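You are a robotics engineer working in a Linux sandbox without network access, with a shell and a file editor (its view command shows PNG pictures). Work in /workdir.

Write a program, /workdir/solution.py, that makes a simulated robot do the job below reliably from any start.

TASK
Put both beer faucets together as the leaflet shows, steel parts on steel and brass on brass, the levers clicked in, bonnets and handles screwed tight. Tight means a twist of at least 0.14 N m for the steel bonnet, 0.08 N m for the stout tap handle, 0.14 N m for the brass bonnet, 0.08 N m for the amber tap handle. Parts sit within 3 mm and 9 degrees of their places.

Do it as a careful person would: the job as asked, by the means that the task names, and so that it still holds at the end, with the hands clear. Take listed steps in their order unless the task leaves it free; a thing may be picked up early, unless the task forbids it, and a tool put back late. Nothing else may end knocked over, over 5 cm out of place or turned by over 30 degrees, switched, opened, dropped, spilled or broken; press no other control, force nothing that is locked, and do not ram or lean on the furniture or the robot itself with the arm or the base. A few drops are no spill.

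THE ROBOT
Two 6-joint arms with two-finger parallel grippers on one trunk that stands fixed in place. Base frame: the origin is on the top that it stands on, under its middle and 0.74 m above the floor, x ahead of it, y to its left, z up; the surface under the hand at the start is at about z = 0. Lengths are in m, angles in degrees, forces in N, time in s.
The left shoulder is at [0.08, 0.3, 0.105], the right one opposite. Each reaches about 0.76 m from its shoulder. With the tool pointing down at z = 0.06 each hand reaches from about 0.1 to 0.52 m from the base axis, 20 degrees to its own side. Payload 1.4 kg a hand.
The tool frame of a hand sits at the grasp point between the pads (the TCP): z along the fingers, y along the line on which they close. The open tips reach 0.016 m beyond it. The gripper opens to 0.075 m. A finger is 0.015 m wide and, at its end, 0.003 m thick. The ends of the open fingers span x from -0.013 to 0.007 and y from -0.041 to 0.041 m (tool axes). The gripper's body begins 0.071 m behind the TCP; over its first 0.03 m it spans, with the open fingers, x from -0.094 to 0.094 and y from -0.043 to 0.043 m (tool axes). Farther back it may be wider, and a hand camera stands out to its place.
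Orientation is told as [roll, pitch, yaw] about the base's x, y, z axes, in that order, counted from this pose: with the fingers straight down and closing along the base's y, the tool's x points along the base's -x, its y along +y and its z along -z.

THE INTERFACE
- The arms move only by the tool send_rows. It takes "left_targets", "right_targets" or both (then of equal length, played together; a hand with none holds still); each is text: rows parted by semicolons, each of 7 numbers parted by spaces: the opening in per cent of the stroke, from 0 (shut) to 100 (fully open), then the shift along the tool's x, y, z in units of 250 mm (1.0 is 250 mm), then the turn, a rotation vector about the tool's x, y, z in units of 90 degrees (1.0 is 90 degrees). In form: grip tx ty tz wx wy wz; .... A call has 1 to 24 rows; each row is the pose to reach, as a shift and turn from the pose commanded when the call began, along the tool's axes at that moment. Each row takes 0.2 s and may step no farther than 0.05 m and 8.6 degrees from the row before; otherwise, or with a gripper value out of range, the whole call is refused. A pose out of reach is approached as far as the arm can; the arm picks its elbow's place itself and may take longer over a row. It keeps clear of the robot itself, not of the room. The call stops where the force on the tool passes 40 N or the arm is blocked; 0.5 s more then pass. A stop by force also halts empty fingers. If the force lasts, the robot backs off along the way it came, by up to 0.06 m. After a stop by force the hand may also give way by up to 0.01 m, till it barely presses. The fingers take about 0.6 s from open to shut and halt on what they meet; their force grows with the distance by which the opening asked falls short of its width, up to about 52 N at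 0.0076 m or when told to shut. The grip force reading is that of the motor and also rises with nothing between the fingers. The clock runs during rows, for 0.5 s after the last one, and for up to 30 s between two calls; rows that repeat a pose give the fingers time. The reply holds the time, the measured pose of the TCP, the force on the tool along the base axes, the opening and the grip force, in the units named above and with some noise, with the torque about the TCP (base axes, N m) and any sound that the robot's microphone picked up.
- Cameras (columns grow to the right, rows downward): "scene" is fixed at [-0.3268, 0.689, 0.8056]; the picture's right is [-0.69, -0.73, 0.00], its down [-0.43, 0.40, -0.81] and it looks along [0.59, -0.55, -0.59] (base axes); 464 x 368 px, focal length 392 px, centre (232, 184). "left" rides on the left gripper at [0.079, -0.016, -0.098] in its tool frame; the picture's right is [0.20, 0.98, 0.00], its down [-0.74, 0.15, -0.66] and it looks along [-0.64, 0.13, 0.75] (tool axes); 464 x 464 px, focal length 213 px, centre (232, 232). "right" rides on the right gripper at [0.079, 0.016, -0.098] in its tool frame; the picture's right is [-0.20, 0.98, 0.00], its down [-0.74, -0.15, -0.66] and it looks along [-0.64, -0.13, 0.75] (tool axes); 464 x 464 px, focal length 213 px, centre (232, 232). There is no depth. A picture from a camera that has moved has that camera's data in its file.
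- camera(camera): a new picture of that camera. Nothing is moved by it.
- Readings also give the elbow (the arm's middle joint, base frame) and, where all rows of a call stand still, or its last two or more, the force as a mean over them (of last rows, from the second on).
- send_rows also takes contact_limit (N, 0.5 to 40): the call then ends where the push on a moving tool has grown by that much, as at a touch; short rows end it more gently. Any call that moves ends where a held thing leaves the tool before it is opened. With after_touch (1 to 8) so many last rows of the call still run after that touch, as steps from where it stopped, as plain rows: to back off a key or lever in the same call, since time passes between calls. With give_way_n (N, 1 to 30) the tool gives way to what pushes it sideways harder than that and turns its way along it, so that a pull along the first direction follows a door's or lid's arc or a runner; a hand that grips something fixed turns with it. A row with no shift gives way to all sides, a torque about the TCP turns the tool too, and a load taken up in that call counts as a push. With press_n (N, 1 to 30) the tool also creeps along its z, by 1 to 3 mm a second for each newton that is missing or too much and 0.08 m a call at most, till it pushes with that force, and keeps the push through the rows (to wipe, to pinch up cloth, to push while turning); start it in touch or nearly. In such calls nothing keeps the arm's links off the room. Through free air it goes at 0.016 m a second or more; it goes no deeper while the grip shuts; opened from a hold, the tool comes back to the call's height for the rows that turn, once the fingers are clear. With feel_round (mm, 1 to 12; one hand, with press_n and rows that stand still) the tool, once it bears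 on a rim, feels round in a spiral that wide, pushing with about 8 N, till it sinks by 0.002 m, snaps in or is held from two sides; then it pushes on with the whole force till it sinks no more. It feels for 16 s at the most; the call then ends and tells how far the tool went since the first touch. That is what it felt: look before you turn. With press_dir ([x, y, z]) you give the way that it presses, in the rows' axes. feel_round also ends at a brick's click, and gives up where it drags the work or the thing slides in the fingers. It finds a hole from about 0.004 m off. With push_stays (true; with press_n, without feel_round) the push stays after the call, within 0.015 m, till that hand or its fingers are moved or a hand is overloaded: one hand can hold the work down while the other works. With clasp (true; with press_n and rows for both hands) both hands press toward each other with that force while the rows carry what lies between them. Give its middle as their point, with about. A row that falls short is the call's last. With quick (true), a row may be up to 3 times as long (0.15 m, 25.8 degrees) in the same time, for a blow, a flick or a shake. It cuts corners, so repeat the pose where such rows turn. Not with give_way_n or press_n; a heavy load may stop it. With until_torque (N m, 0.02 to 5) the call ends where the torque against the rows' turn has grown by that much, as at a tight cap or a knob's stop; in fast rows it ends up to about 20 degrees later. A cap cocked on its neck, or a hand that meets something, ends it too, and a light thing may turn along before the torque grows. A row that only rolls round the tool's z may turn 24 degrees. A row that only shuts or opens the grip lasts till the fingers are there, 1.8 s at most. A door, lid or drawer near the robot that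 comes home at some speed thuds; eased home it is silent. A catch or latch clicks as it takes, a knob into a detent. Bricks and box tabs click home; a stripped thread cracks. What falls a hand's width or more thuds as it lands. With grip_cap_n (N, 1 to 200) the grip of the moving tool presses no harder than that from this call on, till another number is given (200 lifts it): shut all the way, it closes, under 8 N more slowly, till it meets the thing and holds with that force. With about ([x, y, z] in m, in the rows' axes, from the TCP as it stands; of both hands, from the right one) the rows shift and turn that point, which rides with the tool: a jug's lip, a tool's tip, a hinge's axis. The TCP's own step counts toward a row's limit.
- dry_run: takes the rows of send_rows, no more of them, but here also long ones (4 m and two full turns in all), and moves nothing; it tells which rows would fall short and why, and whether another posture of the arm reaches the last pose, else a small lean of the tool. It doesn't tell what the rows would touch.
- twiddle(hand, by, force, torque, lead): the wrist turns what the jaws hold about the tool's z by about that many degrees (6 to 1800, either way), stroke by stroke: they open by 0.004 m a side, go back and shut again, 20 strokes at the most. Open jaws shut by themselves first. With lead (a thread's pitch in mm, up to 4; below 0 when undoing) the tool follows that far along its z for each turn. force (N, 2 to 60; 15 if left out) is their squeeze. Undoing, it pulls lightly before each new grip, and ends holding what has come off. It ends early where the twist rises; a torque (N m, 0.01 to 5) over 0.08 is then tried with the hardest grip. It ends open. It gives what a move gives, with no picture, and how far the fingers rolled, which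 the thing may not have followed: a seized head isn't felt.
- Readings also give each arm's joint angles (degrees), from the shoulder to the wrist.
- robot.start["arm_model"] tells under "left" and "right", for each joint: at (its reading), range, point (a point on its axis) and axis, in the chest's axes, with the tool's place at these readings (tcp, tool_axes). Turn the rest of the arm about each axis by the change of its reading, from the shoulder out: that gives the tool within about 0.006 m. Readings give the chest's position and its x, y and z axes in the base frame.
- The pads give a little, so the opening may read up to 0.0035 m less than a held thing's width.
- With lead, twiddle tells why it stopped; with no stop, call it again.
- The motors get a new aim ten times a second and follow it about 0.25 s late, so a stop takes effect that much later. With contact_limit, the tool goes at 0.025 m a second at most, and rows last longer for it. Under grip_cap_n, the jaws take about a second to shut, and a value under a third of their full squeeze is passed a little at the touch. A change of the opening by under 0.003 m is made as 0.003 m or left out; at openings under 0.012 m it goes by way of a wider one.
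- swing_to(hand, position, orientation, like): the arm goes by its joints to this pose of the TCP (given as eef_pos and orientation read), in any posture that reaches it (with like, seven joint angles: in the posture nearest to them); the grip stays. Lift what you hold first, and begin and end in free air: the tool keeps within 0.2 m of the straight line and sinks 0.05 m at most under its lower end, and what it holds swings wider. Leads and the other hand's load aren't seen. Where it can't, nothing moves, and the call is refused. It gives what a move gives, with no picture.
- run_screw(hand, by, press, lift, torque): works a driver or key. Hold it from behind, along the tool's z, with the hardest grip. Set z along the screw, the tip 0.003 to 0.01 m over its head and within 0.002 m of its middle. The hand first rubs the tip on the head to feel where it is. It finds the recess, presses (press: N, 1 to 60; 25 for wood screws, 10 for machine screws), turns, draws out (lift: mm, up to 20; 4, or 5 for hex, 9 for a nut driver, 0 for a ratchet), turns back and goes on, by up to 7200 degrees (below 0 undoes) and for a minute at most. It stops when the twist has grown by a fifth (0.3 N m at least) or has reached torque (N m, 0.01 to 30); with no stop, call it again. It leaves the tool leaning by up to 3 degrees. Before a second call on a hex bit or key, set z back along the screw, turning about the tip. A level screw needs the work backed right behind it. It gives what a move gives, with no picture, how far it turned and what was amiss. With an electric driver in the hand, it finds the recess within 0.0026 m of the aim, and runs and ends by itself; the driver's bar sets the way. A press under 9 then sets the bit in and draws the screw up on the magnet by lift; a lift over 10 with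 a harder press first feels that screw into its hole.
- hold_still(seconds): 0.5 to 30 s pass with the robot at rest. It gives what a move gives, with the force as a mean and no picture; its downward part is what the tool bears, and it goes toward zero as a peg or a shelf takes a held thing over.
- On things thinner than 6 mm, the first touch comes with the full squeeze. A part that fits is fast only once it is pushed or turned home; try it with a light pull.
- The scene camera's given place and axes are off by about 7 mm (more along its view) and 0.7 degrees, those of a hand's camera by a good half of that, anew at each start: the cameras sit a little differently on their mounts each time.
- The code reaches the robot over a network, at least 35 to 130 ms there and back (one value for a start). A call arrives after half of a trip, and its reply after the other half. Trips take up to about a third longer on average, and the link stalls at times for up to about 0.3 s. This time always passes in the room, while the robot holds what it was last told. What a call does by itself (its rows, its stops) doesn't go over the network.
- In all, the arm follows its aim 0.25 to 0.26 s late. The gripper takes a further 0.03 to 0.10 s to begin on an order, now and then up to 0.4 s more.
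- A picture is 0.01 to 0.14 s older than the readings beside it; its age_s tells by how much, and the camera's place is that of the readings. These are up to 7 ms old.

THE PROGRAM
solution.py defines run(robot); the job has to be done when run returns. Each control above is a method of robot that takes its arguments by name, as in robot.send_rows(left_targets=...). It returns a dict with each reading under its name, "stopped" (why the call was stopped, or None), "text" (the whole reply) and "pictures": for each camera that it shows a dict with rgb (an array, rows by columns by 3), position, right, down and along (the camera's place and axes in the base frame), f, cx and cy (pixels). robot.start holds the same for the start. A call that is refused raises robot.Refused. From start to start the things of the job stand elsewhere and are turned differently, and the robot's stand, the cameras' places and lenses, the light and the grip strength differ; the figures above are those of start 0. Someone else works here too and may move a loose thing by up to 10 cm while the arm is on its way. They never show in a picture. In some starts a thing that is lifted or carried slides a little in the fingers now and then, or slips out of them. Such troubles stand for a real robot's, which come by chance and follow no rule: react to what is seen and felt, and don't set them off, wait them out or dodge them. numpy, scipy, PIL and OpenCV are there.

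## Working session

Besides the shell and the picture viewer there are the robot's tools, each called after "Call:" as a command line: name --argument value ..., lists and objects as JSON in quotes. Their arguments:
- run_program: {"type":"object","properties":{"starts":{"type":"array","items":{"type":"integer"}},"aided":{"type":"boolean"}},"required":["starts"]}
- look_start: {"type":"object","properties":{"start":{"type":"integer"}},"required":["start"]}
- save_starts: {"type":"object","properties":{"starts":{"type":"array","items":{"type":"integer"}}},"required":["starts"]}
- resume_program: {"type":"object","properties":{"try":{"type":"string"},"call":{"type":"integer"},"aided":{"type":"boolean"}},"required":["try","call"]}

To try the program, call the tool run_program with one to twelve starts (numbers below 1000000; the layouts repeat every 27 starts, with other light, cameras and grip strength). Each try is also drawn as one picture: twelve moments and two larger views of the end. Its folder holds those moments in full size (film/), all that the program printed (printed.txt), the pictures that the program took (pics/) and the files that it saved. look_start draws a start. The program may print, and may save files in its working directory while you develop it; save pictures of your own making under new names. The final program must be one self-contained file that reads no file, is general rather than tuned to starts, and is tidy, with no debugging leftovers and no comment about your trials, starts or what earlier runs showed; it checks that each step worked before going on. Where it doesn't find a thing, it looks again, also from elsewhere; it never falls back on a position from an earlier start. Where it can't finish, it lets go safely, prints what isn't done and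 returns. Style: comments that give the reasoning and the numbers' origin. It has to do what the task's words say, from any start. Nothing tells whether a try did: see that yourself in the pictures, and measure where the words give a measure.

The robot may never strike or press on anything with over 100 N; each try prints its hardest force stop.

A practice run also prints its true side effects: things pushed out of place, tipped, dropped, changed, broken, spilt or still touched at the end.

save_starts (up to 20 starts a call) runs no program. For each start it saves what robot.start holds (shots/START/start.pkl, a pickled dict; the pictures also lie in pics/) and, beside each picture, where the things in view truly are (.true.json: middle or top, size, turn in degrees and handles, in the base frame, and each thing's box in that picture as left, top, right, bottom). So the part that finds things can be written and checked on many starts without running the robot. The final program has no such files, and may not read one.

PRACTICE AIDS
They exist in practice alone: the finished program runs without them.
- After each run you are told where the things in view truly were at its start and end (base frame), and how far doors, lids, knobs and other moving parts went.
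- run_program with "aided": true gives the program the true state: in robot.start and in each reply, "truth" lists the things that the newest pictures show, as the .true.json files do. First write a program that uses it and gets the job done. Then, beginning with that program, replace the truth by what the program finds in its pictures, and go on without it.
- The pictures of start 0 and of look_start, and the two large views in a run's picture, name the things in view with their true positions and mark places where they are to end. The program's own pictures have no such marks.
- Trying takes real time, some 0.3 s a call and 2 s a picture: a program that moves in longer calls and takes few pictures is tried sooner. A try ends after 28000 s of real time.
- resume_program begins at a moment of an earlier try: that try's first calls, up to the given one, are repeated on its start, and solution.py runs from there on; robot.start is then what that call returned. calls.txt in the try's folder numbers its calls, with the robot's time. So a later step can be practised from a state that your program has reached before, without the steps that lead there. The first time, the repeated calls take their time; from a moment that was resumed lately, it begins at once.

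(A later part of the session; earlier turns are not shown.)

```bash
cd /workdir && cat src/j_job.py src/k_run.py
```

```text
# ======================================================================================
# The job
# ======================================================================================

# Where to try next when a part catches on the mouth (mm; first along the hand's facing,
# the way that its camera judges worst). The fits and their chamfers allow about 1.3 mm.
OFFSETS = np.array([(0, 0), (1.8, 0), (-1.8, 0), (0, 1.8), (0, -1.8), (3.3, 1.2), (-3.3, -1.2),
                    (-2.7, 2), (2.7, -2), (1, 3.4), (-1, -3.4), (5, 0), (-5, 0)]) * MM


class Thread:
    """How a part is screwed on: holds to run it down, and holds for its last, firm turns.

    Those are made through `sweep` with `grip` and `load` (N; along the hand's facing and up),
    and have to meet `twist` (N m). The faucet takes the load at `pivot` above its rim.
    """

    def __init__(self, running_holds, firm_holds, sweep, grip, load, twist, pivot):
        self.running_holds, self.firm_holds = running_holds, firm_holds
        self.sweep, self.grip = sweep, grip
        self.load, self.twist, self.pivot = np.array([load[0], 0, load[1]]), twist, pivot


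THREAD_LENGTH = 1100 * DEG  # both threads take three turns; the hand lags a little
RING_HOLDS = [Hold.from_end(lean * DEG, 4 * MM) for lean in (22, 15, 30)]
THREADS = {
    # The pads slip on a bonnet at 0.012 N m for each N of grip, which spares its thread.
    # In a long slip they would roll off it.
    BONNET: Thread(RING_HOLDS, RING_HOLDS, 30 * DEG, 30, (0, -1.5), 0.19, 0),
    # A lever spins in its seat at about 0.06 N m, which is all that its handle then gets.
    # Leant on the bonnet it stands 0.016 N m more for each N; of the side load asked, half
    # goes into the give of hand and lever. The light pull lifts the handle off the collar, so
    # that the twist that the wrist feels is the thread's own.
    HANDLE: Thread([Hold.from_side(lean * DEG, 65 * MM, 9 * MM) for lean in (60, 50, 70, 85)],
                   [Hold.from_end(lean * DEG, 78 * MM) for lean in (32, 38, 45)],
                   45 * DEG, 52, (9, 3), 0.1, -11 * MM)}


class Job:
    def __init__(self, robot):
        self.scene = Scene(robot)
        self.room, self.arms = self.scene.room, self.scene.arms
        self.hands = Hands(self.scene)
        self.planner = self.hands.planner
        self.faucets = []
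        self.lifted = []  # rods that are known to hide nothing

    def look_over(self):
        scene = self.scene
        views = scene.calibrate()
        place, axes = stand_frame(scene.calibration.stand)
        self.faucets = [Faucet("steel", "stout", place + axes @ NECK_RIM),
                        Faucet("brass", "amber", place + axes @ (NECK_RIM * [1, -1, 1]))]
        scene.take_stock(scene.survey(scene.spots(0.465), views))

    def part_for(self, kind, faucet):
        owner = {"seat": ("first", "second"), "cup": ("first", "second"), "handle": (faucet.beer,)}
        names = [f"{name} {kind}" for name in owner.get(kind, (faucet.metal,))]
        parts = [part for part in self.scene.parts
                 if part.name in names and part.faucet in (None, faucet)]
        return min(parts, key=lambda part: -1 if part.faucet else np.inf if part.foot is None
                   else level_distance(part.foot, faucet.rim))

    def bring_over(self, faucet, screwed):
        """Carries the part in hand over its faucet. Gives the hand's facing there."""
        hands = self.hands
        arm, part, fitting = hands.arm, hands.part, FITTINGS[hands.part.shape]
        for _ in range(8):
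            comfort = self.planner.ways_on(arm, hands.hold, part, faucet, hands.width)
            # The middle of a free range is the surest; a screw wants room to turn clockwise.
            merit = sum(np.roll(np.maximum(comfort, 0), k) for k in range(-2, 9 if screwed else 3))
            k = np.where(comfort > 0, merit * np.sqrt(np.maximum(comfort, 0)), -1).argmax()
            if comfort[k] <= 0:
                break
            tcp, axes = hands.hold.tool(faucet.at(fitting.end + 4 * MM), FACINGS[k])
            above = (fitting.top - fitting.end + 11 * MM) * UP
            arrived = hands.approach(arm, tcp, axes, (above, 0 * UP))
            hands.check_grip()
            if arrived:
                return FACINGS[k]
        raise Trouble(f"the {part.name} can't be brought over the {faucet.metal} faucet")

    def lower(self, faucet, facing):
        """Lowers the part in hand into the neck or over the lever, feeling for the opening."""
        hands = self.hands
        arm, fitting = hands.arm, FITTINGS[hands.part.shape]
        probe = min(7 * MM, fitting.mouth - fitting.end)

        def pose(height, offset):
            return hands.hold.tool(faucet.at(height) + turn(2, facing) @ np.r_[offset, 0], facing)

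        def reached():
            return hands.hold.part_pose(arm)[0][2] - faucet.rim[2]

        def hover(height, offset):
            arm.glide(*pose(height + 3.5 * MM, offset), 3 * MM)
            arm.settle(*pose(height + 3.5 * MM, offset), hands.hold.foot, 0.5 * MM)

        def sink(height, offset, enough, push):
            # Aiming 2.5 mm too low presses with about 1 N.
            arm.glide(*pose(height - 2.5 * MM, offset), 2 * MM)
            log("sink", offset / MM, turn(2, -facing) @ (hands.hold.part_pose(arm)[0] - faucet.rim) / MM)
            if reached() > enough:
                arm.play(arm.pushing(arm.motors_for(*pose(reached(), offset)), -push * UP) + DITHER)
                log("shake", turn(2, -facing) @ (hands.hold.part_pose(arm)[0] - faucet.rim) / MM)

        watched = hands.part.shape is HANDLE and hands.post_watch() and hands.watch()
        if fitting.mouth - fitting.end < 10 * MM and not watched:
            # So short a way in can only be told from a touch beside the opening.
            beside = np.array([0, 6 * MM])
            hover(fitting.top + 2 * MM, beside)
            sink(fitting.mouth - 3.5 * MM, beside, np.inf, 0)
            hands.note(hands.hold.slid(fitting.mouth - reached()))
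            arm.shift(5 * MM * UP)
        depths, enough = [], 0.5 * probe
        for k in range(len(OFFSETS) + 1):
            if k == len(OFFSETS):
                # A ring that barely stands out from the fingertips can't sink far: compare depths.
                enough = max(max(depths) - 0.3 * MM, np.median(depths) + 0.7 * MM, 0.3 * probe)
            offset = OFFSETS[k if k < len(OFFSETS) else np.argmax(depths)]
            hover(fitting.mouth if k else fitting.top, offset)
            sink(fitting.mouth - probe, offset, fitting.mouth - enough, 2.5)
            # A handle pivots easily in the jaws, and may go down beside the lever.
            beside = (watched and hands.watch()
                      and level_distance(hands.hold.part_pose(arm)[0], faucet.rim) > 5 * MM)
            depths.append(0 if beside else fitting.mouth - reached())
            if depths[-1] > enough:
                break
            arm.shift((fitting.mouth + 4 * MM - reached()) * UP)
            hands.check_grip()
        else:
            raise Trouble(f"the {hands.part.name} won't go on")
        if fitting.end < fitting.mouth - probe and hands.part.shape is not LEVER:
            for offset in OFFSETS[:5]:
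                sink(fitting.end, offset, fitting.end + 2 * MM, 3.5)
                if reached() < fitting.end + 5 * MM:
                    break
            else:
                # On its head, a bonnet stops 5 mm short.
                hands.part.inverted = hands.part.shape is BONNET and reached() < 5 * MM
                raise Trouble(f"the {hands.part.name} sticks on the lever")
        hands.check_grip()
        self.room.park(self.arms[-arm.side])

    def lodge(self, faucet, facing):
        """Presses the lever in hand down to its catch. Let go any higher, it might topple out."""
        arm, hold = self.hands.arm, self.hands.hold
        goal = faucet.at(FITTINGS[LEVER].end)
        # Its ball binds in the neck till pushed with some 4 N, under which the arm gives by 2.5 mm.
        for push, offset in zip((4, 6, 8, 8, 8, 8), OFFSETS[[0, 0, 2, 1, 3, 4]]):
            aims = arm.motors_for(*hold.tool(goal + turn(2, facing) @ np.r_[offset, 0], facing))
            arm.play(arm.pushing(aims, -push * UP) + DITHER)
            self.hands.check_grip()
            log("lodge", push, turn(2, -facing) @ (hold.part_pose(arm)[0] - faucet.rim) / MM)
            if push > 4 and hold.part_pose(arm)[0][2] < goal[2] - 1 * MM:
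                break

    def withdraw(self, arm, hold, opening, faucet):
        tcp, axes = arm.pose()
        tops = [part.foot[2] + part.shape.length for part in self.scene.parts
                if part.faucet is faucet]
        way = -40 * MM * axes[:, 2] if hold.lean > 40 * DEG else np.maximum(
            max(tops + [faucet.rim[2]]) + 25 * MM - tcp[2], 20 * MM) * unit(UP - axes[:, 2])
        self.hands.back_off(arm, opening, way)

    def regrip(self, part, holds, width, sweep, load=0 * UP, sink=0.0):
        """Sets open jaws round a part on a faucet. Gives the arm, the hold and the free facings.

        They span up to `sweep`, clockwise, and leave room to push with `load` and to `sink`.
        """
        faucet, height, opening = part.faucet, part.foot[2] - part.faucet.rim[2], width + 11 * MM
        for _ in range(8):
            options = []
            for arm in self.arms.values():
                for rank, hold in enumerate(holds):
                    heights = height + np.array([-sink, 4 * MM])
                    comfort = self.planner.at_faucet(arm, hold, faucet, heights, opening,
                                                     [part.name])
                    aims = arm.pushing(arm.motors_for(*hold.tool(part.foot, FACINGS)),
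                                       turn(2, FACINGS) @ load)
                    comfort[joint_room(aims) < 3 * DEG] = -1
                    facings, ease = best_run(comfort, sweep)
                    nearness = level_distance(arm.pose()[0], faucet.rim) < 0.1
                    if len(facings) > 3:
                        merit = len(facings) + 5 * ease - rank + 2 * nearness
                        options.append((merit, arm, hold, facings))
            if not options:
                break
            _, arm, hold, facings = max(options, key=lambda option: option[0])
            middle = facings[len(facings) // 2]
            tcp, axes = hold.tool(part.foot, middle)
            if self.hands.approach(arm, tcp, axes, (-45 * MM * axes[:, 2], 0 * UP), opening):
                arm.glide(tcp, axes)
                arm.settle(tcp, axes, TIP_CORNERS.mean(0), 0.8 * MM)
                self.stroke(arm, hold, part.foot, middle, facings[0])
                return arm, hold, facings
        raise Trouble(f"no hand can get at the {part.name} on its faucet")

    def click(self, part):
        """Stands a lever upright in its neck, and presses it straight down till it snaps in."""
        faucet, fitting = part.faucet, FITTINGS[LEVER]
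        # Wide jaws catch it even if it has toppled by 20 mm, and right it one way at a time.
        holds = [Hold.from_end(lean * DEG, 32 * MM) for lean in (22, 29, 36)]
        arm, hold, facings = self.regrip(part, holds, 45 * MM, 90 * DEG, [0, 0, -28], 10 * MM)
        opening = arm.opening
        arm.shut(10)
        arm.open(opening)
        self.stroke(arm, hold, part.foot, facings[0], facings[-1])
        arm.settle(*hold.tool(part.foot, facings[-1]), TIP_CORNERS.mean(0), 0.8 * MM)
        self.take_hold(arm, hold, part, 45)
        start, pushes = arm.motors.copy(), [0]
        arm.heard.clear()
        # The catch takes at 15 to 18 N.
        for push in (8, 12, 15, 18, 21, 24, 28):
            forces = np.linspace(pushes[-1], push, 4)
            arm.play([arm.pushing(start, -force * UP) for force in forces])
            pushes.append(push)
            log("push", push, (hold.part_pose(arm)[0] - faucet.rim) / MM, arm.heard[-1])
            if "snap" in "".join(arm.heard):
                break
        clicked = "snap" in "".join(arm.heard)
        arm.relax()
        if clicked:
            self.scene.put(part, faucet.at(fitting.home))
        self.withdraw(arm, hold, 24 * MM, faucet)
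        if not clicked:
            raise Trouble(f"the {part.name} didn't click")

    def stroke(self, arm, hold, foot, first, last, load=0 * UP):
        """Swings the hand about a part's axis, from one facing to another."""
        facings = np.linspace(first, last, int(abs(last - first) / (5.5 * DEG)) + 2)[1:]
        arm.trace(*hold.tool(foot, facings), turn(2, facings) @ load)

    def take_hold(self, arm, hold, part, force):
        """Shuts the jaws on a part on a faucet, which has to be there."""
        faucet, width = part.faucet, width_at(part.shape, hold)
        arm.shut(force)
        if not grips(arm, width):
            self.withdraw(arm, hold, width + 12 * MM, faucet)
            part.faucet = None
            raise Lost(part, "has left its faucet", faucet.rim)

    def run_down(self, part):
        """Turns a part down the rest of its thread, with a grip that slips at the end."""
        thread = THREADS[part.shape]
        arm, hold, facings = self.regrip(part, thread.running_holds, 2 * part.shape.radius,
                                         np.clip(part.to_turn, 45 * DEG, 150 * DEG))
        opening, first = arm.opening, facings[0]
        while True:
            last = max(facings[-1], first - part.to_turn)
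            self.take_hold(arm, hold, part, 20)
            part.to_turn -= first - last
            self.stroke(arm, hold, part.foot, first, last, -1.5 * UP)
            log(f"left {part.to_turn / DEG:.0f} width {arm.width / MM:.1f}", arm.heard[-1], (hold.part_pose(arm)[0] - part.foot) / MM)
            arm.play([arm.motors_for(*hold.tool(part.foot, last))] * 2, opening)
            if part.to_turn < 10 * DEG:
                break
            self.stroke(arm, hold, part.foot, last, first)
        self.withdraw(arm, hold, opening, part.faucet)

    def tighten(self, part):
        """Gives a part short firm turns; tells whether it stood the twist through two of them."""
        thread = THREADS[part.shape]
        arm, hold, facings = self.regrip(part, thread.firm_holds, 2 * part.shape.radius,
                                         thread.sweep, thread.load)
        opening, stops, twists = arm.opening, np.linspace(facings[0], facings[-1], 7), []

        def felt_stroke(load):
            felt = []
            for first, last in zip(stops, stops[1:]):
                try:
                    self.stroke(arm, hold, part.foot, first, last, load)
                    felt.append(arm.twist(part.faucet.at(thread.pivot), last))
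                except Blocked:
                    log("BLOCKED", first / DEG, load)
                    # To push, the soft wrist trails its aim by 14 degrees, which the robot may
                    # take for being stuck. That takes the load off; go on with a little less.
                    load = 0.9 * load
                    arm.lean_on(turn(2, last) @ load)
            if len(felt) < 3:
                raise Trouble(f"the hand can't turn the {part.name}")
            return np.mean(felt[1:])

        while True:
            # The same stroke with open jaws tells how much of the reading is the joints' friction.
            idle = felt_stroke(0 * UP)
            self.stroke(arm, hold, part.foot, facings[-1], facings[0])
            self.take_hold(arm, hold, part, thread.grip)
            arm.lean_on(turn(2, facings[0]) @ thread.load)
            twists.append(felt_stroke(thread.load) - idle)
            log("twists", np.array(twists), f"idle {idle:.2f} {arm.name} lean {hold.lean / DEG:.0f}", facings[[0, -1]] / DEG, "".join(arm.heard[-8:]))
            hook("twist", self, part)
            tight = np.sum(np.array(twists) > thread.twist) >= 2
            # A thread that has turned so freely twice is far from its end.
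            if tight or len(twists) == (4 if max(twists) > 0.7 * thread.twist else 2):
                break
            arm.relax()
            arm.open(opening)
            self.stroke(arm, hold, part.foot, facings[-1], facings[0])
        self.withdraw(arm, hold, opening, part.faucet)
        return tight

    def straighten(self, part):
        """Stands a handle upright: its lever stays wherever it is left within some 3 degrees."""
        thread = THREADS[HANDLE]
        # The swinging hand strays by up to 5 mm, and its open jaws must not nudge the handle.
        arm, hold, facings = self.regrip(part, thread.running_holds, 2 * HANDLE.radius + 16 * MM,
                                         90 * DEG)
        opening, ends, aim = arm.opening, facings[[0, -1]], part.foot
        for _ in range(5):
            # The jaws centre it along one line at a time, and the camera judges one at a time.
            for before, facing in (ends[[0, 0]], ends):
                self.stroke(arm, hold, part.foot, before, facing)
                self.take_hold(arm, hold, part, 15)
                arm.settle(*hold.tool(aim, facing), TIP_CORNERS.mean(0), 0.6 * MM)
                arm.open(opening)
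            views = [arm.look()]
            self.stroke(arm, hold, part.foot, ends[1], ends[0])
            views.append(arm.look())
            foot, axis, _ = part.fit(views, part.foot, UP, 1.5 * MM, 2 * DEG, (8, 5, 3, 2, 1.5),
                                     by_paint=False)
            # Its lean about the lever's ball tells where its middle is as well as its place does.
            by_place = foot + HANDLE.length / 2 * axis - part.foot
            by_lean = (part.middle() - part.faucet.at(thread.pivot))[2] * axis
            miss = (by_place + by_lean) / 2 * [1, 1, 0]
            off, aim = np.linalg.norm(miss), aim - 0.6 * miss
            log(f"straight {off / MM:.1f}", (foot - part.foot) / MM, axis / DEG, _)
            hook("straight", self, part, views, foot, axis)
            if off < 1.2 * MM:
                break
        self.withdraw(arm, hold, opening, part.faucet)
        if off > 2 * MM:  # the task allows 3 mm, and the pictures may err by 1 mm
            raise Trouble(f"the {part.name} stands {off / MM:.0f} mm off")

    def screw(self, part):
        """Screws a part that stands on its thread tight."""
        faucet, fitting = part.faucet, FITTINGS[part.shape]
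        for more in np.array([0, 90, 180, 360, 720]) * DEG:
            part.to_turn += more
            if part.to_turn > 10 * DEG:
                share = part.to_turn / THREAD_LENGTH / 2
                self.scene.put(part, faucet.at(fitting.home + share * (fitting.end - fitting.home)))
                self.run_down(part)
            self.scene.put(part, faucet.at(fitting.home))
            if self.tighten(part):
                return
        raise Trouble(f"the {part.name} won't come tight")

    def place(self, part, faucet):
        self.hands.fetch(part, faucet)
        fitting = FITTINGS[part.shape]
        facing = self.bring_over(faucet, part.shape is HANDLE)
        hook("over", self, faucet)
        arm, hold, width = self.hands.arm, self.hands.hold, self.hands.width
        try:
            self.lower(faucet, facing)
            if part.shape is LEVER:
                self.lodge(faucet, facing)
            if part.shape is HANDLE:
                self.start_thread(faucet, facing)
            self.hands.check_grip()
        except Trouble:
            # If it left the jaws past the mouth, it has most likely gone on; its check will tell.
            if grips(arm, width) or hold.part_pose(arm)[0][2] > faucet.at(fitting.mouth)[2]:
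                raise
        self.hands.forget()
        part.faucet, part.to_turn = faucet, THREAD_LENGTH
        falls_home = part.shape in (SEAT, CUP, COLLAR)
        self.scene.put(part, faucet.at(fitting.home if falls_home else fitting.end))
        self.withdraw(arm, hold, width + 10 * MM, faucet)

    def start_thread(self, faucet, facing):
        """Turns the handle in hand as far as there is room, so that it stands when let go."""
        hands = self.hands
        comfort = self.planner.ways_on(hands.arm, hands.hold, hands.part, faucet, hands.width)
        ahead = np.roll(comfort, -1 - abs(FACINGS - facing).argmin())[::-1]
        room = np.argmin(np.r_[ahead[1:9] > 0.12, False]) * 7.5 * DEG
        foot = faucet.at(FITTINGS[HANDLE].end)
        self.stroke(hands.arm, hands.hold, foot, facing, facing - room, -2 * UP)

    def look_into(self, part):
        """Checks from above that a seat or a cup sits in its neck."""
        scene, room, faucet, foot = self.scene, self.room, part.faucet, part.foot
        arm = min(self.arms.values(), key=lambda arm: level_distance(arm.pose()[0], faucet.rim))
        postures, eyes = room.viewpoints(arm, faucet.rim, (0.08, 0.13), (0, 15 * DEG), 30000,
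                                         12 * MM)
        merit = (-np.linalg.norm(eyes - faucet.rim, axis=1)
                 - 0.02 * abs(postures - arm.motors).max(1))
        shows = shows_seat if part.shape is SEAT else shows_cup
        if room.visit(arm, postures, merit) and shows(scene.look(arm), faucet):
            return
        # A neck may be too dark to tell, and a second seat in it would spoil the faucet. So
        # only finding the part elsewhere proves that it isn't in there.
        part.faucet = None
        scene.put(part, None)
        try:
            scene.look_round(faucet.rim)
            beside = part.foot is not None and scene.refit(part, scene.close_views(arm, part))
        except Trouble:
            beside = False
        if beside:
            raise Trouble(f"the {part.name} fell beside its faucet")
        part.faucet = faucet
        scene.put(part, foot)

    def feel_for(self, part):
        """Checks by its width that a collar sits round the lever."""
        arm, hold, _ = self.regrip(part, RING_HOLDS, 2 * COLLAR.radius, 30 * DEG)
        opening = arm.opening
        self.take_hold(arm, hold, part, 10)
        self.withdraw(arm, hold, opening, part.faucet)

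    def search(self, kind, faucet):
        """The part for this step. If it isn't known where, looks again, also under the rods."""
        scene = self.scene
        if self.part_for(kind, faucet).foot is None:
            scene.take_stock(scene.survey(scene.spots()))
        # A rod that lies on another part is raised by it.
        rods = [part for part in scene.loose_parts() if part.is_rod and part not in self.lifted]
        rods.sort(key=lambda rod: rod.shape.radius + scene.support(rod.middle()) - rod.middle()[2])
        for rod in rods:
            if self.part_for(kind, faucet).foot is None and rod.foot is not None:
                place = rod.middle()
                if self.hands.move_aside(rod):
                    self.lifted.append(rod)
                    scene.look_round(place)
        part = self.part_for(kind, faucet)
        if part.foot is None:
            raise Trouble(f"the {part.name} can't be found")
        return part

    def fit(self, kind, faucet):
        """Does one step of the leaflet on one faucet, or what is left of it."""
        part = self.search(kind, faucet)
        if part.faucet is None:
            self.place(part, faucet)
        {SEAT: self.look_into, LEVER: self.click, CUP: self.look_into, BONNET: self.screw,
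         COLLAR: self.feel_for, HANDLE: self.screw}[part.shape](part)

    def finish(self, faucet):
        """Leaves a faucet's handle upright; comes last, when no more work can nudge it."""
        if self.part_for("handle", faucet).faucet is None:
            self.fit("handle", faucet)
        self.straighten(self.part_for("handle", faucet))

    def insist(self, step, *arguments):
        """Tries a step till it is done, clearing up after each mishap. Tells whether it is."""
        for _ in range(10):
            try:
                if self.hands.part:
                    self.hands.get_free()
                step(*arguments)
                return True
            except Exception as trouble:  # a fit or a plan that breaks down is a mishap too
                print(f"Mishap: {trouble}.")
                hook("mishap", self, trouble)
                self.recover(trouble)
        return False

    def recover(self, trouble):
        """Empties and frees both hands, and looks for a part that got lost."""
        for _ in range(3):
            try:
                self.hands.get_free()
                if isinstance(trouble, Lost):
                    trouble.part.inverted, trouble.part.tumbled = False, not trouble.part.is_rod
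                    self.scene.put(trouble.part, None)
                    self.scene.look_round(trouble.place)
                return
            except Exception as further:
                print(f"Mishap: {further}.")
                hook("mishap", self, further)
                trouble = further if isinstance(further, Lost) else trouble


def best_run(comfort, sweep):
    """The longest clockwise run of free FACINGS within `sweep`, and its least comfort."""
    count = round(sweep / (7.5 * DEG)) + 1
    runs = [np.roll(comfort[::-1], k + 1)[:count] for k in range(len(comfort))]
    runs = [run[:np.argmin(np.r_[run > 0.12, False])] for run in runs]
    k = max(range(len(runs)), key=lambda k: (len(runs[k]), runs[k].min(initial=1), runs[k].sum()))
    return FACINGS[k] - 7.5 * DEG * np.arange(len(runs[k])), runs[k].min(initial=1)


def width_at(shape, hold):
    """How wide a part is where the pads take it."""
    return 2 * shape.radius_at(hold.gap() + np.arange(0, 15, 3) * MM).max()


LEAFLET = ("seat", "lever", "cup", "bonnet", "collar", "handle")  # each on both faucets in turn


def run(robot):
    job, undone = Job(robot), {}
    if not job.insist(job.look_over):
        print("Not done: nothing is fitted, as the table couldn't be made out.")
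    for kind in LEAFLET:
        for faucet in job.faucets:
            if faucet in undone or not job.insist(job.fit, kind, faucet):
                undone.setdefault(faucet, []).append(kind)
    for faucet in job.faucets:
        if faucet not in undone and not job.insist(job.finish, faucet):
            undone[faucet] = ["standing the handle upright"]
    for arm in job.arms.values():
        job.insist(job.room.park, arm)
    for faucet in job.faucets:
        if faucet in undone:
            print(f"Not done on the {faucet.metal} faucet: {', '.join(undone[faucet])}.")
        else:
            print(f"The {faucet.metal} faucet is put together.")
```

```bash
cd /workdir && cat src/i_hands.py src/g_scene.py
```

```text
# ======================================================================================
# Taking parts and putting them down
# ======================================================================================

class Lost(Trouble):
    """A part isn't where it was thought to be, or something unknown lies beside it."""

    def __init__(self, part, how, place):
        super().__init__(f"the {part.name} {how}")
        self.part, self.place = part, place


def grips(arm, width):
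    """Whether the shut jaws are as wide as the part; the pads give by up to 3.5 mm."""
    return -3.7 * MM < arm.width - width < 2.5 * MM


class Hands:
    def __init__(self, scene):
        self.scene, self.room, self.arms = scene, scene.room, scene.arms
        self.planner = Planner(scene)
        self.arm = self.part = self.hold = self.width = None  # of the part in hand

    def approach(self, arm, tcp, axes, shifts, opening=None):
        """Goes to the first of these shifts of a pose; tells whether the rest can follow."""
        self.room.park(self.arms[-arm.side])
        if opening is not None and abs(arm.opening - opening) > 3 * MM:
            arm.open(opening)  # the robot judges a move by the jaws as they stand
        short, *goals = arm.motors_for(tcp + np.array(shifts), np.array([axes] * len(shifts)))
        with contextlib.suppress(Trouble):
            refused = arm.balks_at([short, *goals])
            if refused is None or abs(refused - goals[-1]).max() > abs(short - goals).max():
                self.room.travel(arm, short)
                if arm.balks_at(goals) is None:
                    return True
        log("spurned", goals[-1] / DEG)
        self.planner.spurn(arm, tcp, axes)
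        return False

    def inspect(self, arm, part):
        """Takes a close look at a part, which has to bear it out. Gives the views."""
        self.room.park(self.arms[-arm.side])
        views = self.scene.close_views(arm, part)
        # A ring may have rolled so far that a first fit only comes near it.
        fits = 2 if part.tumbled else 1
        if views and not all(self.scene.refit(part, views, any_way=True) for _ in range(fits)):
            part.doubts.append(part.middle())
            raise Lost(part, "isn't where it was seen", part.middle())
        hook("inspect", self, part, views)
        if views and part.tumbled and part.stands():
            part.inverted, part.tumbled = part.shape is BONNET and shows_thread(views, part), False
        return views

    def take(self, part, arm, faucet):
        """Picks a part up; with a faucet, in a way that suits it. Gives that way, or None."""
        scene = self.scene
        views = self.inspect(arm, part)
        untried = (pick for pick in self.planner.picks(part, [arm], faucet)
                   if not self.planner.is_spurned(arm, arm.motors_for(*pick.tool(part))))
        for pick in itertools.islice(untried, 40):
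            # The touch on the table aims 8 mm deeper than the pick.
            shifts = pick.way_out, pick.rise, 0 * UP, -8 * MM * UP * (not pick.slants)
            if self.approach(arm, *pick.tool(part), shifts, pick.opening):
                break
        else:
            return None
        views.append(scene.look(arm))
        if not scene.refit(part, views):
            raise Lost(part, "was moved", part.middle())
        try:
            self.reach_down(part, pick, views)
            arm.shut(FITTINGS[part.shape].force)
            if not grips(arm, pick.width):
                raise Lost(part, f"wasn't in the jaws ({arm.width / MM:.1f} mm)", part.middle())
        except Trouble:
            self.planner.spurn(arm, *pick.tool(part))
            self.back_off(arm, pick.opening, pick.rise)
            self.back_off(arm, pick.opening, pick.way_out - pick.rise)
            raise
        self.arm, self.part, self.width = arm, part, arm.width
        self.note(Hold.on(arm, part.foot, part.axis, centred=not pick.hold.bank))
        if pick.tips_to:
            self.note(self.hold.tipped(part.shape, pick.tips_to * DEG))
            part.inverted, part.tumbled = False, True
        scene.put(part, None)
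        for way in (pick.rise, pick.way_out - pick.rise):
            with contextlib.suppress(OutOfReach):
                arm.shift(way)
        if not (pick.hold.bank or pick.tips_to):
            self.check_hold()
        return pick

    def reach_down(self, part, pick, views):
        """Brings the open jaws round a part. The table, where it is felt, corrects its height."""
        arm, scene = pick.arm, self.scene
        tcp, axes = pick.tool(part)
        arm.glide(tcp + pick.rise, axes, 6 * MM)
        arm.settle(tcp + pick.rise, axes, TIP_CORNERS.mean(0), 1.5 * MM)
        tips = np.concatenate([on_finger(TIP_CORNERS, finger, pick.opening) for finger in (-1, 1)])
        under = tcp + tips @ axes.T
        ground = scene.support(part.middle())
        free = self.room.distance(under * [1, 1, 0] + (ground + 5 * MM) * UP, [part.name])
        level = (free.min() > 4 * MM
                 and all(abs(scene.support(point) - ground) < 1 * MM for point in under))
        if level and not pick.slants and part.lowest() < ground + 3.5 * MM:
            arm.glide(tcp - (under[:, 2].min() - part.lowest() + 4.5 * MM) * UP, axes, 2.5 * MM)
            now, now_axes = arm.pose()
            felt = (now + tips @ now_axes.T)[:, 2].min()
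            log(f"felt {felt / MM:.1f} seen {part.lowest() / MM:.1f}")
            if felt > part.lowest() + 4.5 * MM:
                raise Lost(part, "has something in the way beside it", part.middle())
            scene.put(part, part.foot + (felt - part.lowest()) * UP, part.axis)
            scene.refit(part, views, (4, 3, 2, 1.5), felt)
            tcp, axes = pick.tool(part)
        with contextlib.suppress(OutOfReach):  # falling just short will do; the grip tells
            arm.glide(tcp, axes, 2.5 * MM)
        arm.settle(tcp, axes, TIP_CORNERS.mean(0), (2 if pick.slants else 0.7) * MM)
        log("reached", (arm.pose()[0] - tcp) / MM, arm.adrift, pick.slants)

    def back_off(self, arm, opening, way):
        """Sets the jaws' opening and draws them away, as far as the arm reaches."""
        arm.relax()
        arm.open(opening)
        tcp, axes = arm.pose()
        ends = tcp + np.linspace(1, 0.1, 10)[:, None] * way
        reachable = joint_room(arm.motors_for(ends, np.array([axes] * 10))) > 2 * DEG
        if reachable.any():
            with contextlib.suppress(OutOfReach):
                arm.glide(ends[reachable.argmax()], axes, 6 * MM)

    def note(self, hold):
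        self.hold, self.arm.load = hold, hold.balls(self.part.shape)

    def forget(self):
        for arm in self.arms.values():
            arm.load = NO_LOAD
        self.arm = self.part = self.hold = None

    def check_grip(self):
        if self.arm.width < self.width - 3 * MM:
            lost = Lost(self.part, "slipped out", self.hold.part_pose(self.arm)[0])
            self.forget()
            raise lost

    def check_hold(self):
        """Looks how far the part has slid in the jaws. One camera can't tell how it leans."""
        arm, part = self.arm, self.part
        self.check_grip()
        view = self.scene.look(arm)
        view.blocked[:] = 0
        slide = [1 * MM, 0.3 * MM, 1 * MM]
        foot, axis, contrasts = part.fit([view], *self.hold.part_pose(arm), slide, 0,
                                         (6, 4, 3, 2, 1.5), arm.pose()[1])
        hold = Hold.on(arm, foot, axis)
        log("hold", (hold.foot - self.hold.foot) / MM, contrasts)
        hook("hold", self, view, hold)
        if contrasts[0] > FOUND:
            self.note(hold)

    def post_watch(self):
        """Brings the other hand's camera beside the rod in hand; tells whether it got there."""
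        room, watcher = self.room, self.arms[-self.arm.side]
        foot, axis = self.hold.part_pose(self.arm)
        target, across = foot + 0.4 * self.part.shape.length * axis, self.arm.pose()[1][:, 1]
        for farthest in (0.22, 0.32):
            postures, eyes = room.viewpoints(watcher, target, (farthest - 0.1, farthest),
                                             (45 * DEG, 90 * DEG), 20000, 0.03)
            aside = abs(unit(eyes - target) @ across)
            usable = (room.in_sight(watcher, postures, eyes, foot) & (aside > 0.45)
                      & ((eyes - target) @ self.arm.pose()[1][:, 2] > -0.05))
            merit = aside - 3 * np.linalg.norm(eyes - target, axis=1)
            log("watch", len(postures), usable.sum(), merit[usable].max(initial=-9))
            if room.visit(watcher, postures[usable], merit[usable]):
                return True
        return False

    def watch(self):
        """Finds with both hands' cameras how the rod sits in the jaws; tells whether it shows."""
        arm = self.arm
        self.check_grip()
        tcp, axes = arm.pose()
        own, other = arm.look(), self.arms[-arm.side].look()
        other.blocked |= other.silhouette([
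            tcp + on_finger(piece, finger, arm.width) @ axes.T
            for piece in FINGER_PIECES + [GRIPPER_BODY] for finger in (-1, 1)])
        foot, axis, contrasts = self.part.seek([own, other], *self.hold.part_pose(arm), axes)
        hold = Hold.on(arm, foot, axis, centred=False)
        log("watched", (hold.foot - self.hold.foot) / MM, f"{(hold.lean - self.hold.lean) / DEG:.1f} bank {hold.bank / DEG:.1f}", contrasts)
        hook("watch", self, [own, other], hold)
        if contrasts[1] > 0.45:
            self.note(hold)
        return contrasts[1] > 0.45

    def set_aside(self, faucet=None):
        """Puts the part in hand on the bare mat; with a faucet, where it can be taken there."""
        arm, part, hold, opening = self.arm, self.part, self.hold, self.width + 13 * MM
        for foot, axis, spin in self.planner.resting_places(arm, part, hold, opening, faucet):
            tcp, axes = hold.tool(foot, spin, part_frame(axis))
            arrived = self.approach(arm, tcp, axes, (LIFT * UP, 0 * UP))
            self.check_grip()
            if arrived:
                break
        else:
            raise Trouble(f"there is no room to put the {part.name} down")
        arm.glide(tcp + 6 * MM * UP, axes, 6 * MM)
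        arm.glide(tcp - 2 * MM * UP, axes, 2 * MM)
        self.scene.put(part, hold.part_pose(arm)[0] * [1, 1, 0] + foot[2] * UP, axis)
        self.forget()
        self.back_off(arm, opening, LIFT * UP)

    def get_free(self):
        """After a mishap: puts down what is carried, and draws back from whatever is near."""
        if self.part:
            self.check_grip()
            foot = self.hold.part_pose(self.arm)[0]
            # Straight up frees it from a neck or a lever.
            self.back_off(self.arm, 0.0, (LIFT if foot[2] < 0.1 else STEM * MM + 25 * MM) * UP)
            self.set_aside()
        for arm in self.arms.values():
            if self.room.clearance(arm, arm.motors)[0] < 8 * MM:
                backward = -arm.pose()[1][:, 2]
                self.back_off(arm, max(arm.opening, arm.width + 10 * MM), 40 * MM * backward)

    def move_aside(self, part):
        """Takes a part out of another's way; tells whether a hand could get at it."""
        for pick in self.planner.picks(part, self.arms.values())[:1]:
            if self.take(part, pick.arm, None):
                self.set_aside()
                return True
        return False

    def make_room(self, part):
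        """Sees to it that a part can be taken: by a closer look, or by moving a neighbour."""
        arms, planner = self.arms.values(), self.planner
        self.inspect(min(arms, key=lambda arm: level_distance(arm_foot(arm.side), part.foot)), part)
        if planner.picks(part, arms):
            return
        near = [other for other in self.scene.loose_parts()
                if other is not part and level_distance(other.middle(), part.middle()) < 0.13]
        near.sort(key=lambda other: (
            not planner.picks(part, arms, ignore=[other.name]),
            min(solid.distance(part.middle()) for solid in other.solids())))
        if not (planner.picks(part, arms, ignore=[other.name for other in near])
                and any(self.move_aside(other) for other in near)):
            part.doubts.append(part.middle())
            raise Lost(part, "is where no hand can get at it", part.middle())

    def fetch(self, part, faucet):
        """Ends with the part in hand, held so that it can be brought to the faucet."""
        for _ in range(10):
            onward = faucet
            picks = self.planner.picks(part, self.arms.values(), faucet)
            if not picks or picks[0].merit < 0.15:
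                aside = self.planner.picks(part, self.arms.values())
                if aside and (not picks or aside[0].merit > picks[0].merit + 0.25):
                    picks, onward = aside, None
            log(part.name, *[f"{pick.arm.name} lean {pick.hold.lean / DEG:.0f} merit {pick.merit:.2f}" for pick in picks[:1]], "" if onward else "aside")
            if not picks:
                self.make_room(part)
            elif pick := self.take(part, picks[0].arm, onward):
                if onward and not pick.tips_to:
                    return
                self.set_aside(faucet)
        raise Trouble(f"the {part.name} can't be taken in a way that suits its faucet")


# ======================================================================================
# The scene: looking at the table, and keeping track of what lies where
# ======================================================================================

BALL = unit(np.array([way for way in np.ndindex(3, 3, 3) if way != (1, 1, 1)]) - 1.0)
FOUND = 0.27  # contrast along an outline: parts show 0.35 to 0.9, chance fits stay under 0.2


class Scene:
    def __init__(self, robot):
        self.robot = robot
        self.arms = {side: Arm(robot, side) for side in (1, -1)}
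        self.room = Room(self.arms)
        self.calibration = Calibration(self.arms)
        self.parts = make_parts()
        self.mats = {1: None, -1: None}
        self.cards, self.boards = [], []
        # Until it is seen, anything ahead may be a card.
        self.room.solids["cards"] = [Solid.box((0.2, -1, 0), (1, 1, CARD_HEIGHT))]

    def by_stand(self, solids):
        return [solid.moved(*stand_frame(self.calibration.stand)) for solid in solids]

    def spots(self, half_width=0.54):
        """Spots all over the mat, to this far either side of the stand, that an arm can reach."""
        place, axes = stand_frame(self.calibration.stand)
        grid = np.meshgrid(np.arange(-0.29, 0.27, 0.015), np.arange(-half_width, half_width, 0.015),
                           [0.005])
        spots = place + np.stack(grid, -1).reshape(-1, 3) @ axes.T
        return spots[np.min([level_distance(spots, arm_foot(side)) for side in self.arms], 0) < 0.6]

    def put(self, part, foot, axis=UP):
        """Records where a part is; a foot of None says that this isn't known."""
        part.foot, part.axis = foot, axis
        self.room.solids[part.name] = [] if foot is None else part.solids()

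    def loose_parts(self):
        return [part for part in self.parts if part.faucet is None and part.foot is not None]

    def snapshot(self, arm):
        view = arm.look()
        view.postures = {side: (other.motors.copy(), other.width)
                         for side, other in self.arms.items()}
        return view

    def prepare(self, view):
        """Masks what hides the table in a view, and sorts its colours."""
        self.arms[view.side].repose(view)
        fixed = self.room.solids["robot"] + self.room.solids["stand"]
        bodies = [hull for solid in fixed for hull in [solid.hull(1.5 * MM)]
                  if hull[:, 2].max() > LITTER]
        bodies += [card_solid(card).hull(3 * MM) for card in self.cards]
        for side, (motors, width) in view.postures.items():
            places, radii = self.room.balls(self.arms[side], motors, width, NO_LOAD)
            keep = np.arange(len(radii)) < 8 if side == view.side else radii > 3 * MM
            bodies += list(places[keep, None] + 1.1 * radii[keep, None, None] * BALL)
        view.blocked |= view.silhouette(bodies)
        self.mats[view.side] = paint(view, self.mats[view.side], self.calibration.stand)
        plate, tray, *rest = self.room.solids["stand"]
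        repaint(view, [plate] + self.boards[::3], [tray] + self.robot_feet(),
                rest + self.boards[1::3] + self.boards[2::3])
        return view

    def look(self, arm):
        return self.prepare(self.snapshot(arm))

    def calibrate(self):
        """Measures the errors of both arms and the stand's pose. Gives the views taken for that."""
        calibration, views = self.calibration, []
        for arm in self.arms.values():
            if arm.side not in calibration.mounts:
                arm.rise()
                calibration.measure_mount(arm, [arm.posed(self.robot.start["pictures"][arm.name])])
        self.find_stand()
        for arm in self.arms.values():
            own = self.view_stand(arm)
            self.room.park(arm)
            if not calibration.review(arm, own):
                calibration.forget(arm)
                calibration.mounts.pop(arm.side, None)
                arm.errors[:] = 0
                raise Trouble(f"the {arm.name} camera can't make out the faucet stand")
            views += own
        self.place_stand()
        return [self.prepare(view) for view in views]

    def find_stand(self):
        """Looks round from high up till a camera makes out the stand."""
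        for inward, arm in itertools.product((45, 15, 75, 30, 60), self.arms.values()):
            self.room.park(self.arms[-arm.side])
            self.room.park(arm, inward * DEG)
            if self.calibration.sight(arm.look(), rough=True):
                self.calibration.solve()
                self.place_stand()
                return
        raise Trouble("the faucet stand isn't in sight")

    def place_stand(self):
        """Until the cards are seen, they get all the room that they might take."""
        self.room.solids["stand"] = self.by_stand(stand_solids())
        self.room.solids["wall"] = self.by_stand([WALL])
        self.room.solids["cards"] = [card_solid(card)
                                     for card in self.cards or self.by_stand([CARD_ZONE])]

    def view_stand(self, arm):
        """Has a hand camera view the stand from a dozen unlike postures, learning from each."""
        room, calibration, views, good = self.room, self.calibration, [], 0
        room.park(self.arms[-arm.side])
        for _ in range(24):
            middle = stand_frame(calibration.stand)[0] + 0.07 * UP
            if good == 0:
                postures, eyes = room.viewpoints(arm, middle + 0.03 * UP, (0.28, 0.33),
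                                                 (25 * DEG, 55 * DEG), margin=0.03)
                merit = -abs(postures - arm.motors).max(1) - 5 * (eyes[:, 2] < 0.28)
            else:
                postures, eyes = room.viewpoints(arm, middle, (0.17, 0.30), (10 * DEG, 60 * DEG))
                merit = -0.25 * abs(postures - arm.motors).max(1)
            if views:
                # The first steps are small, so that the model so far still finds the edges.
                used = np.array([view.motors for view in views])
                novelty = np.linalg.norm(postures[:, None] - used, axis=-1).min(1)
                merit += np.minimum(novelty, 0.5 if good < 3 else np.inf) * (1 if good else 3)
            if not room.visit(arm, postures, merit):
                continue
            views.append(self.snapshot(arm))
            reaches = (10, 7, 5, 3, 2, 1.5) if good < 6 else (5, 3, 2, 1.5)
            if calibration.sight(views[-1], good == 0, reaches):
                good += 1
                if good in (3, 12):
                    calibration.measure_mount(arm, views)
                calibration.solve()
                self.place_stand()
            if good == 12:
                break
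        return views

    def survey(self, spots, views=()):
        """Adds views till each spot was seen from two sides, as far as the arms can manage."""
        room, views = self.room, list(views)
        others = [name for name in room.solids if name not in ("robot", "stand")]
        if self.cards:
            spots = spots[room.distance(spots, others) > 12 * MM]
        tries = np.zeros(len(spots))

        def ways_from(view):
            way = view.place - spots
            distance = np.linalg.norm(way, axis=1)
            good = (view.shows(view.pixels(spots), 8) & (distance < 0.36)
                    & (way[:, 2] > 0.55 * distance) & (way @ view.axes[:, 2] < -0.02))
            return np.where(good[:, None], unit(way), np.nan)

        ways = [np.full(spots.shape, np.nan)] + [ways_from(view) for view in views]
        for arm in self.arms.values():
            for _ in range(35):
                count = np.isfinite(ways).all(-1).sum(0)
                mean = np.nansum(ways, 0) / np.maximum(count, 1)[:, None]
                spread = np.sqrt(np.nansum((ways - mean)**2, (0, 2)))
                need = 0.5 * (count == 0) + 0.5 * ramp(spread, 0.35, 0)
                need *= (need > 0.15) & (tries < 2) & (spots[:, 1] * arm.side > -0.03)
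                if not need.any():
                    break
                needy = np.flatnonzero(need)
                nearness = np.exp(-(level_distance(spots[needy, None], spots[needy]) / 0.09)**2)
                k = needy[(nearness @ need[needy]).argmax()]
                tries[level_distance(spots, spots[k]) < 0.025] += 1
                room.park(self.arms[-arm.side])
                if self.view_from_afar(arm, spots[k], [way[k] for way in ways], others):
                    views.append(self.look(arm))
                    ways.append(ways_from(views[-1]))
        return views

    def view_from_afar(self, arm, spot, earlier_ways, ignore):
        postures, eyes = self.room.viewpoints(arm, spot, (0.2, 0.3), (0, 45 * DEG), 8000)
        clear = self.room.in_sight(arm, postures, eyes, spot, ignore)
        postures, ways = postures[clear], unit(eyes[clear] - spot)
        novelty = np.linalg.norm(ways[:, None] - np.nan_to_num(earlier_ways, nan=9), axis=-1).min(1)
        return self.room.visit(arm, postures, np.minimum(novelty, 0.6) - 0.3 * np.arccos(ways[:, 2])
                               - 0.1 * abs(postures - arm.motors).max(1))

    def take_stock(self, views):
        """Finds the cards, the boards and all parts that aren't on a faucet."""
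        map_ = Map(views, self.spots())
        place, axes = find_robot(map_)
        log("robot", place / MM, azimuth(axes[:, 0]) / DEG)
        self.room.solids["robot"] = [solid.moved(place, axes) for solid in robot_solids()]
        self.cards = self.cards or find_cards(map_, *self.by_stand([CARD_ZONE]))
        self.place_stand()
        known = (self.room.solids["stand"] + self.robot_feet() + self.cards
                 + self.by_stand(OFF_THE_MAT))
        self.boards = sum(find_boards(map_, known), [])
        self.room.solids["boards"] = self.boards
        for part in self.loose_parts():
            self.put(part, None)
        self.find_missing(Map([self.prepare(view) for view in views], self.spots()))

    def robot_feet(self):
        return [solid for solid in self.room.solids["robot"] if solid.hull()[:, 2].min() < 0.01]

    def support(self, point):
        """The height of the mat, or of the low fixture that lies at this point."""
        column = point * [1, 1, 0] + np.arange(0, LITTER, 0.5 * MM)[:, None] * UP
        inside = self.room.distance(column, [part.name for part in self.parts]) < 0.1 * MM
        return column[inside, 2].max(initial=0)

    def air_under(self, part):
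        """The least gap between a part's underside and the mat or fixture below it."""
        return min(point[2] - self.support(point) for point in part.underside())

    def find_missing(self, map_):
        dark = self.robot_feet() + self.room.solids["stand"]
        for part in self.parts:
            if part.foot is None and part.faucet is None:
                known = self.cards + self.by_stand(OFF_THE_MAT) + [
                    solid for other in self.loose_parts() for solid in other.solids()]
                alike = dark if PAINTS.index("black") in part.paints else []
                contrast, foot, axis = find_part(map_, part, known, alike, self.support)
                log("find", part.name, f"{contrast:.2f}", None if foot is None else foot / MM, axis)
                if contrast > FOUND:
                    self.put(part, foot, axis)

    def look_round(self, middle):
        """Finds anew what lies round a place, after a part wasn't there or one was in the way."""
        # A part may have been moved by 0.1 m, and reaches up to 0.05 m from its middle.
        spots = self.spots()
        map_ = Map(self.survey(spots[level_distance(spots, middle) < 0.15]), spots)
        for part in self.loose_parts():
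            views = map_.best_views(part.middle(), 4)
            near = level_distance(part.middle(), middle) < 0.11
            if near and views and not self.refit(part, views[::-1]):
                self.put(part, None)
        self.find_missing(map_)

    def close_views(self, arm, part):
        """Two near pictures of a part from directions well apart."""
        middle, views = part.middle(), []
        nearest = 0.09 + part.is_rod * part.shape.length / 3
        for extra in (0.05, 0.05, 0.15, 0.15):
            postures, eyes = self.room.viewpoints(arm, middle, (nearest, nearest + extra),
                                                  (15 * DEG, 50 * DEG), 20000, 12 * MM)
            clear = self.room.in_sight(arm, postures, eyes, middle + 4 * MM * UP, [part.name])
            postures, eyes = postures[clear], eyes[clear]
            ways = eyes - middle
            merit = -np.linalg.norm(ways, axis=1) - 0.02 * abs(postures - arm.motors).max(1)
            for view in views:
                merit += 0.1 * np.linalg.norm(unit(ways) - unit(view.place - middle), axis=1)
            if self.room.visit(arm, postures, merit):
                views.append(self.look(arm))
            if len(views) == 2:
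                break
        return views

    def refit(self, part, views, reaches=(12, 8, 5, 3, 2, 1.5), ground=None, any_way=False):
        """Refines a part's pose; tells whether the last view, and most others, still show it.

        `ground` is the height at which the table was felt. With `any_way`, a rod may lie the
        other way round, and a ring that has tumbled may stand or lie.
        """
        # From views close together the height is unsure, but a part rests on something. A rod
        # that seems sunk into a fixture may just as well lie beside it.
        drop, sink = self.air_under(part), 1.2 * MM
        if ground is not None:
            drop, sink = part.lowest() - ground, (0.4 if part.is_rod else 0.1) * MM
        elif part.is_rod:
            drop = max(drop, min(part.lowest(), 0))
        guesses = [(part.foot - drop * UP, part.axis)]
        if part.is_rod and ground is None and drop > 3 * MM:
            guesses.append((part.foot, part.axis))
        if part.is_rod and any_way:
            guesses += [(foot + part.shape.length * axis, -axis) for foot, axis in guesses]
        elif part.tumbled and any_way:
            spot = part.middle() * [1, 1, 0] + (part.lowest() - drop) * UP
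            guesses = ring_poses(part.shape, spot, True, azimuth(part.axis))
        # The arm's model errs by about 1.5 mm between postures; the hand works near the last one.
        slack = np.r_[[1.5 * MM] * (len(views) - 1), 0.4 * MM]
        shifts = [5 * MM, 5 * MM, sink]
        fits = [part.fit(views, foot, axis, shifts, part.turns(axis), reaches, slack=slack)
                for foot, axis in guesses]
        # The patch that a steel ring shows on its side nearly passes for a standing ring's top.
        foot, axis, contrasts = max(fits, key=lambda fit: (
            np.nansum(fit[2] + 0.15 * (part.mirrors and fit[1][2] < 0.7))
            - 15 * max(self.air_under(part.lying(*fit[:2])), 0)))
        seen = contrasts[np.isfinite(contrasts)]
        log("refit", part.name, (foot - part.foot) / MM, contrasts)
        if not len(seen) or np.median(seen) < FOUND or seen[-1] < 0.6 * FOUND:
            return False
        self.put(part, foot, axis)
        return True
```

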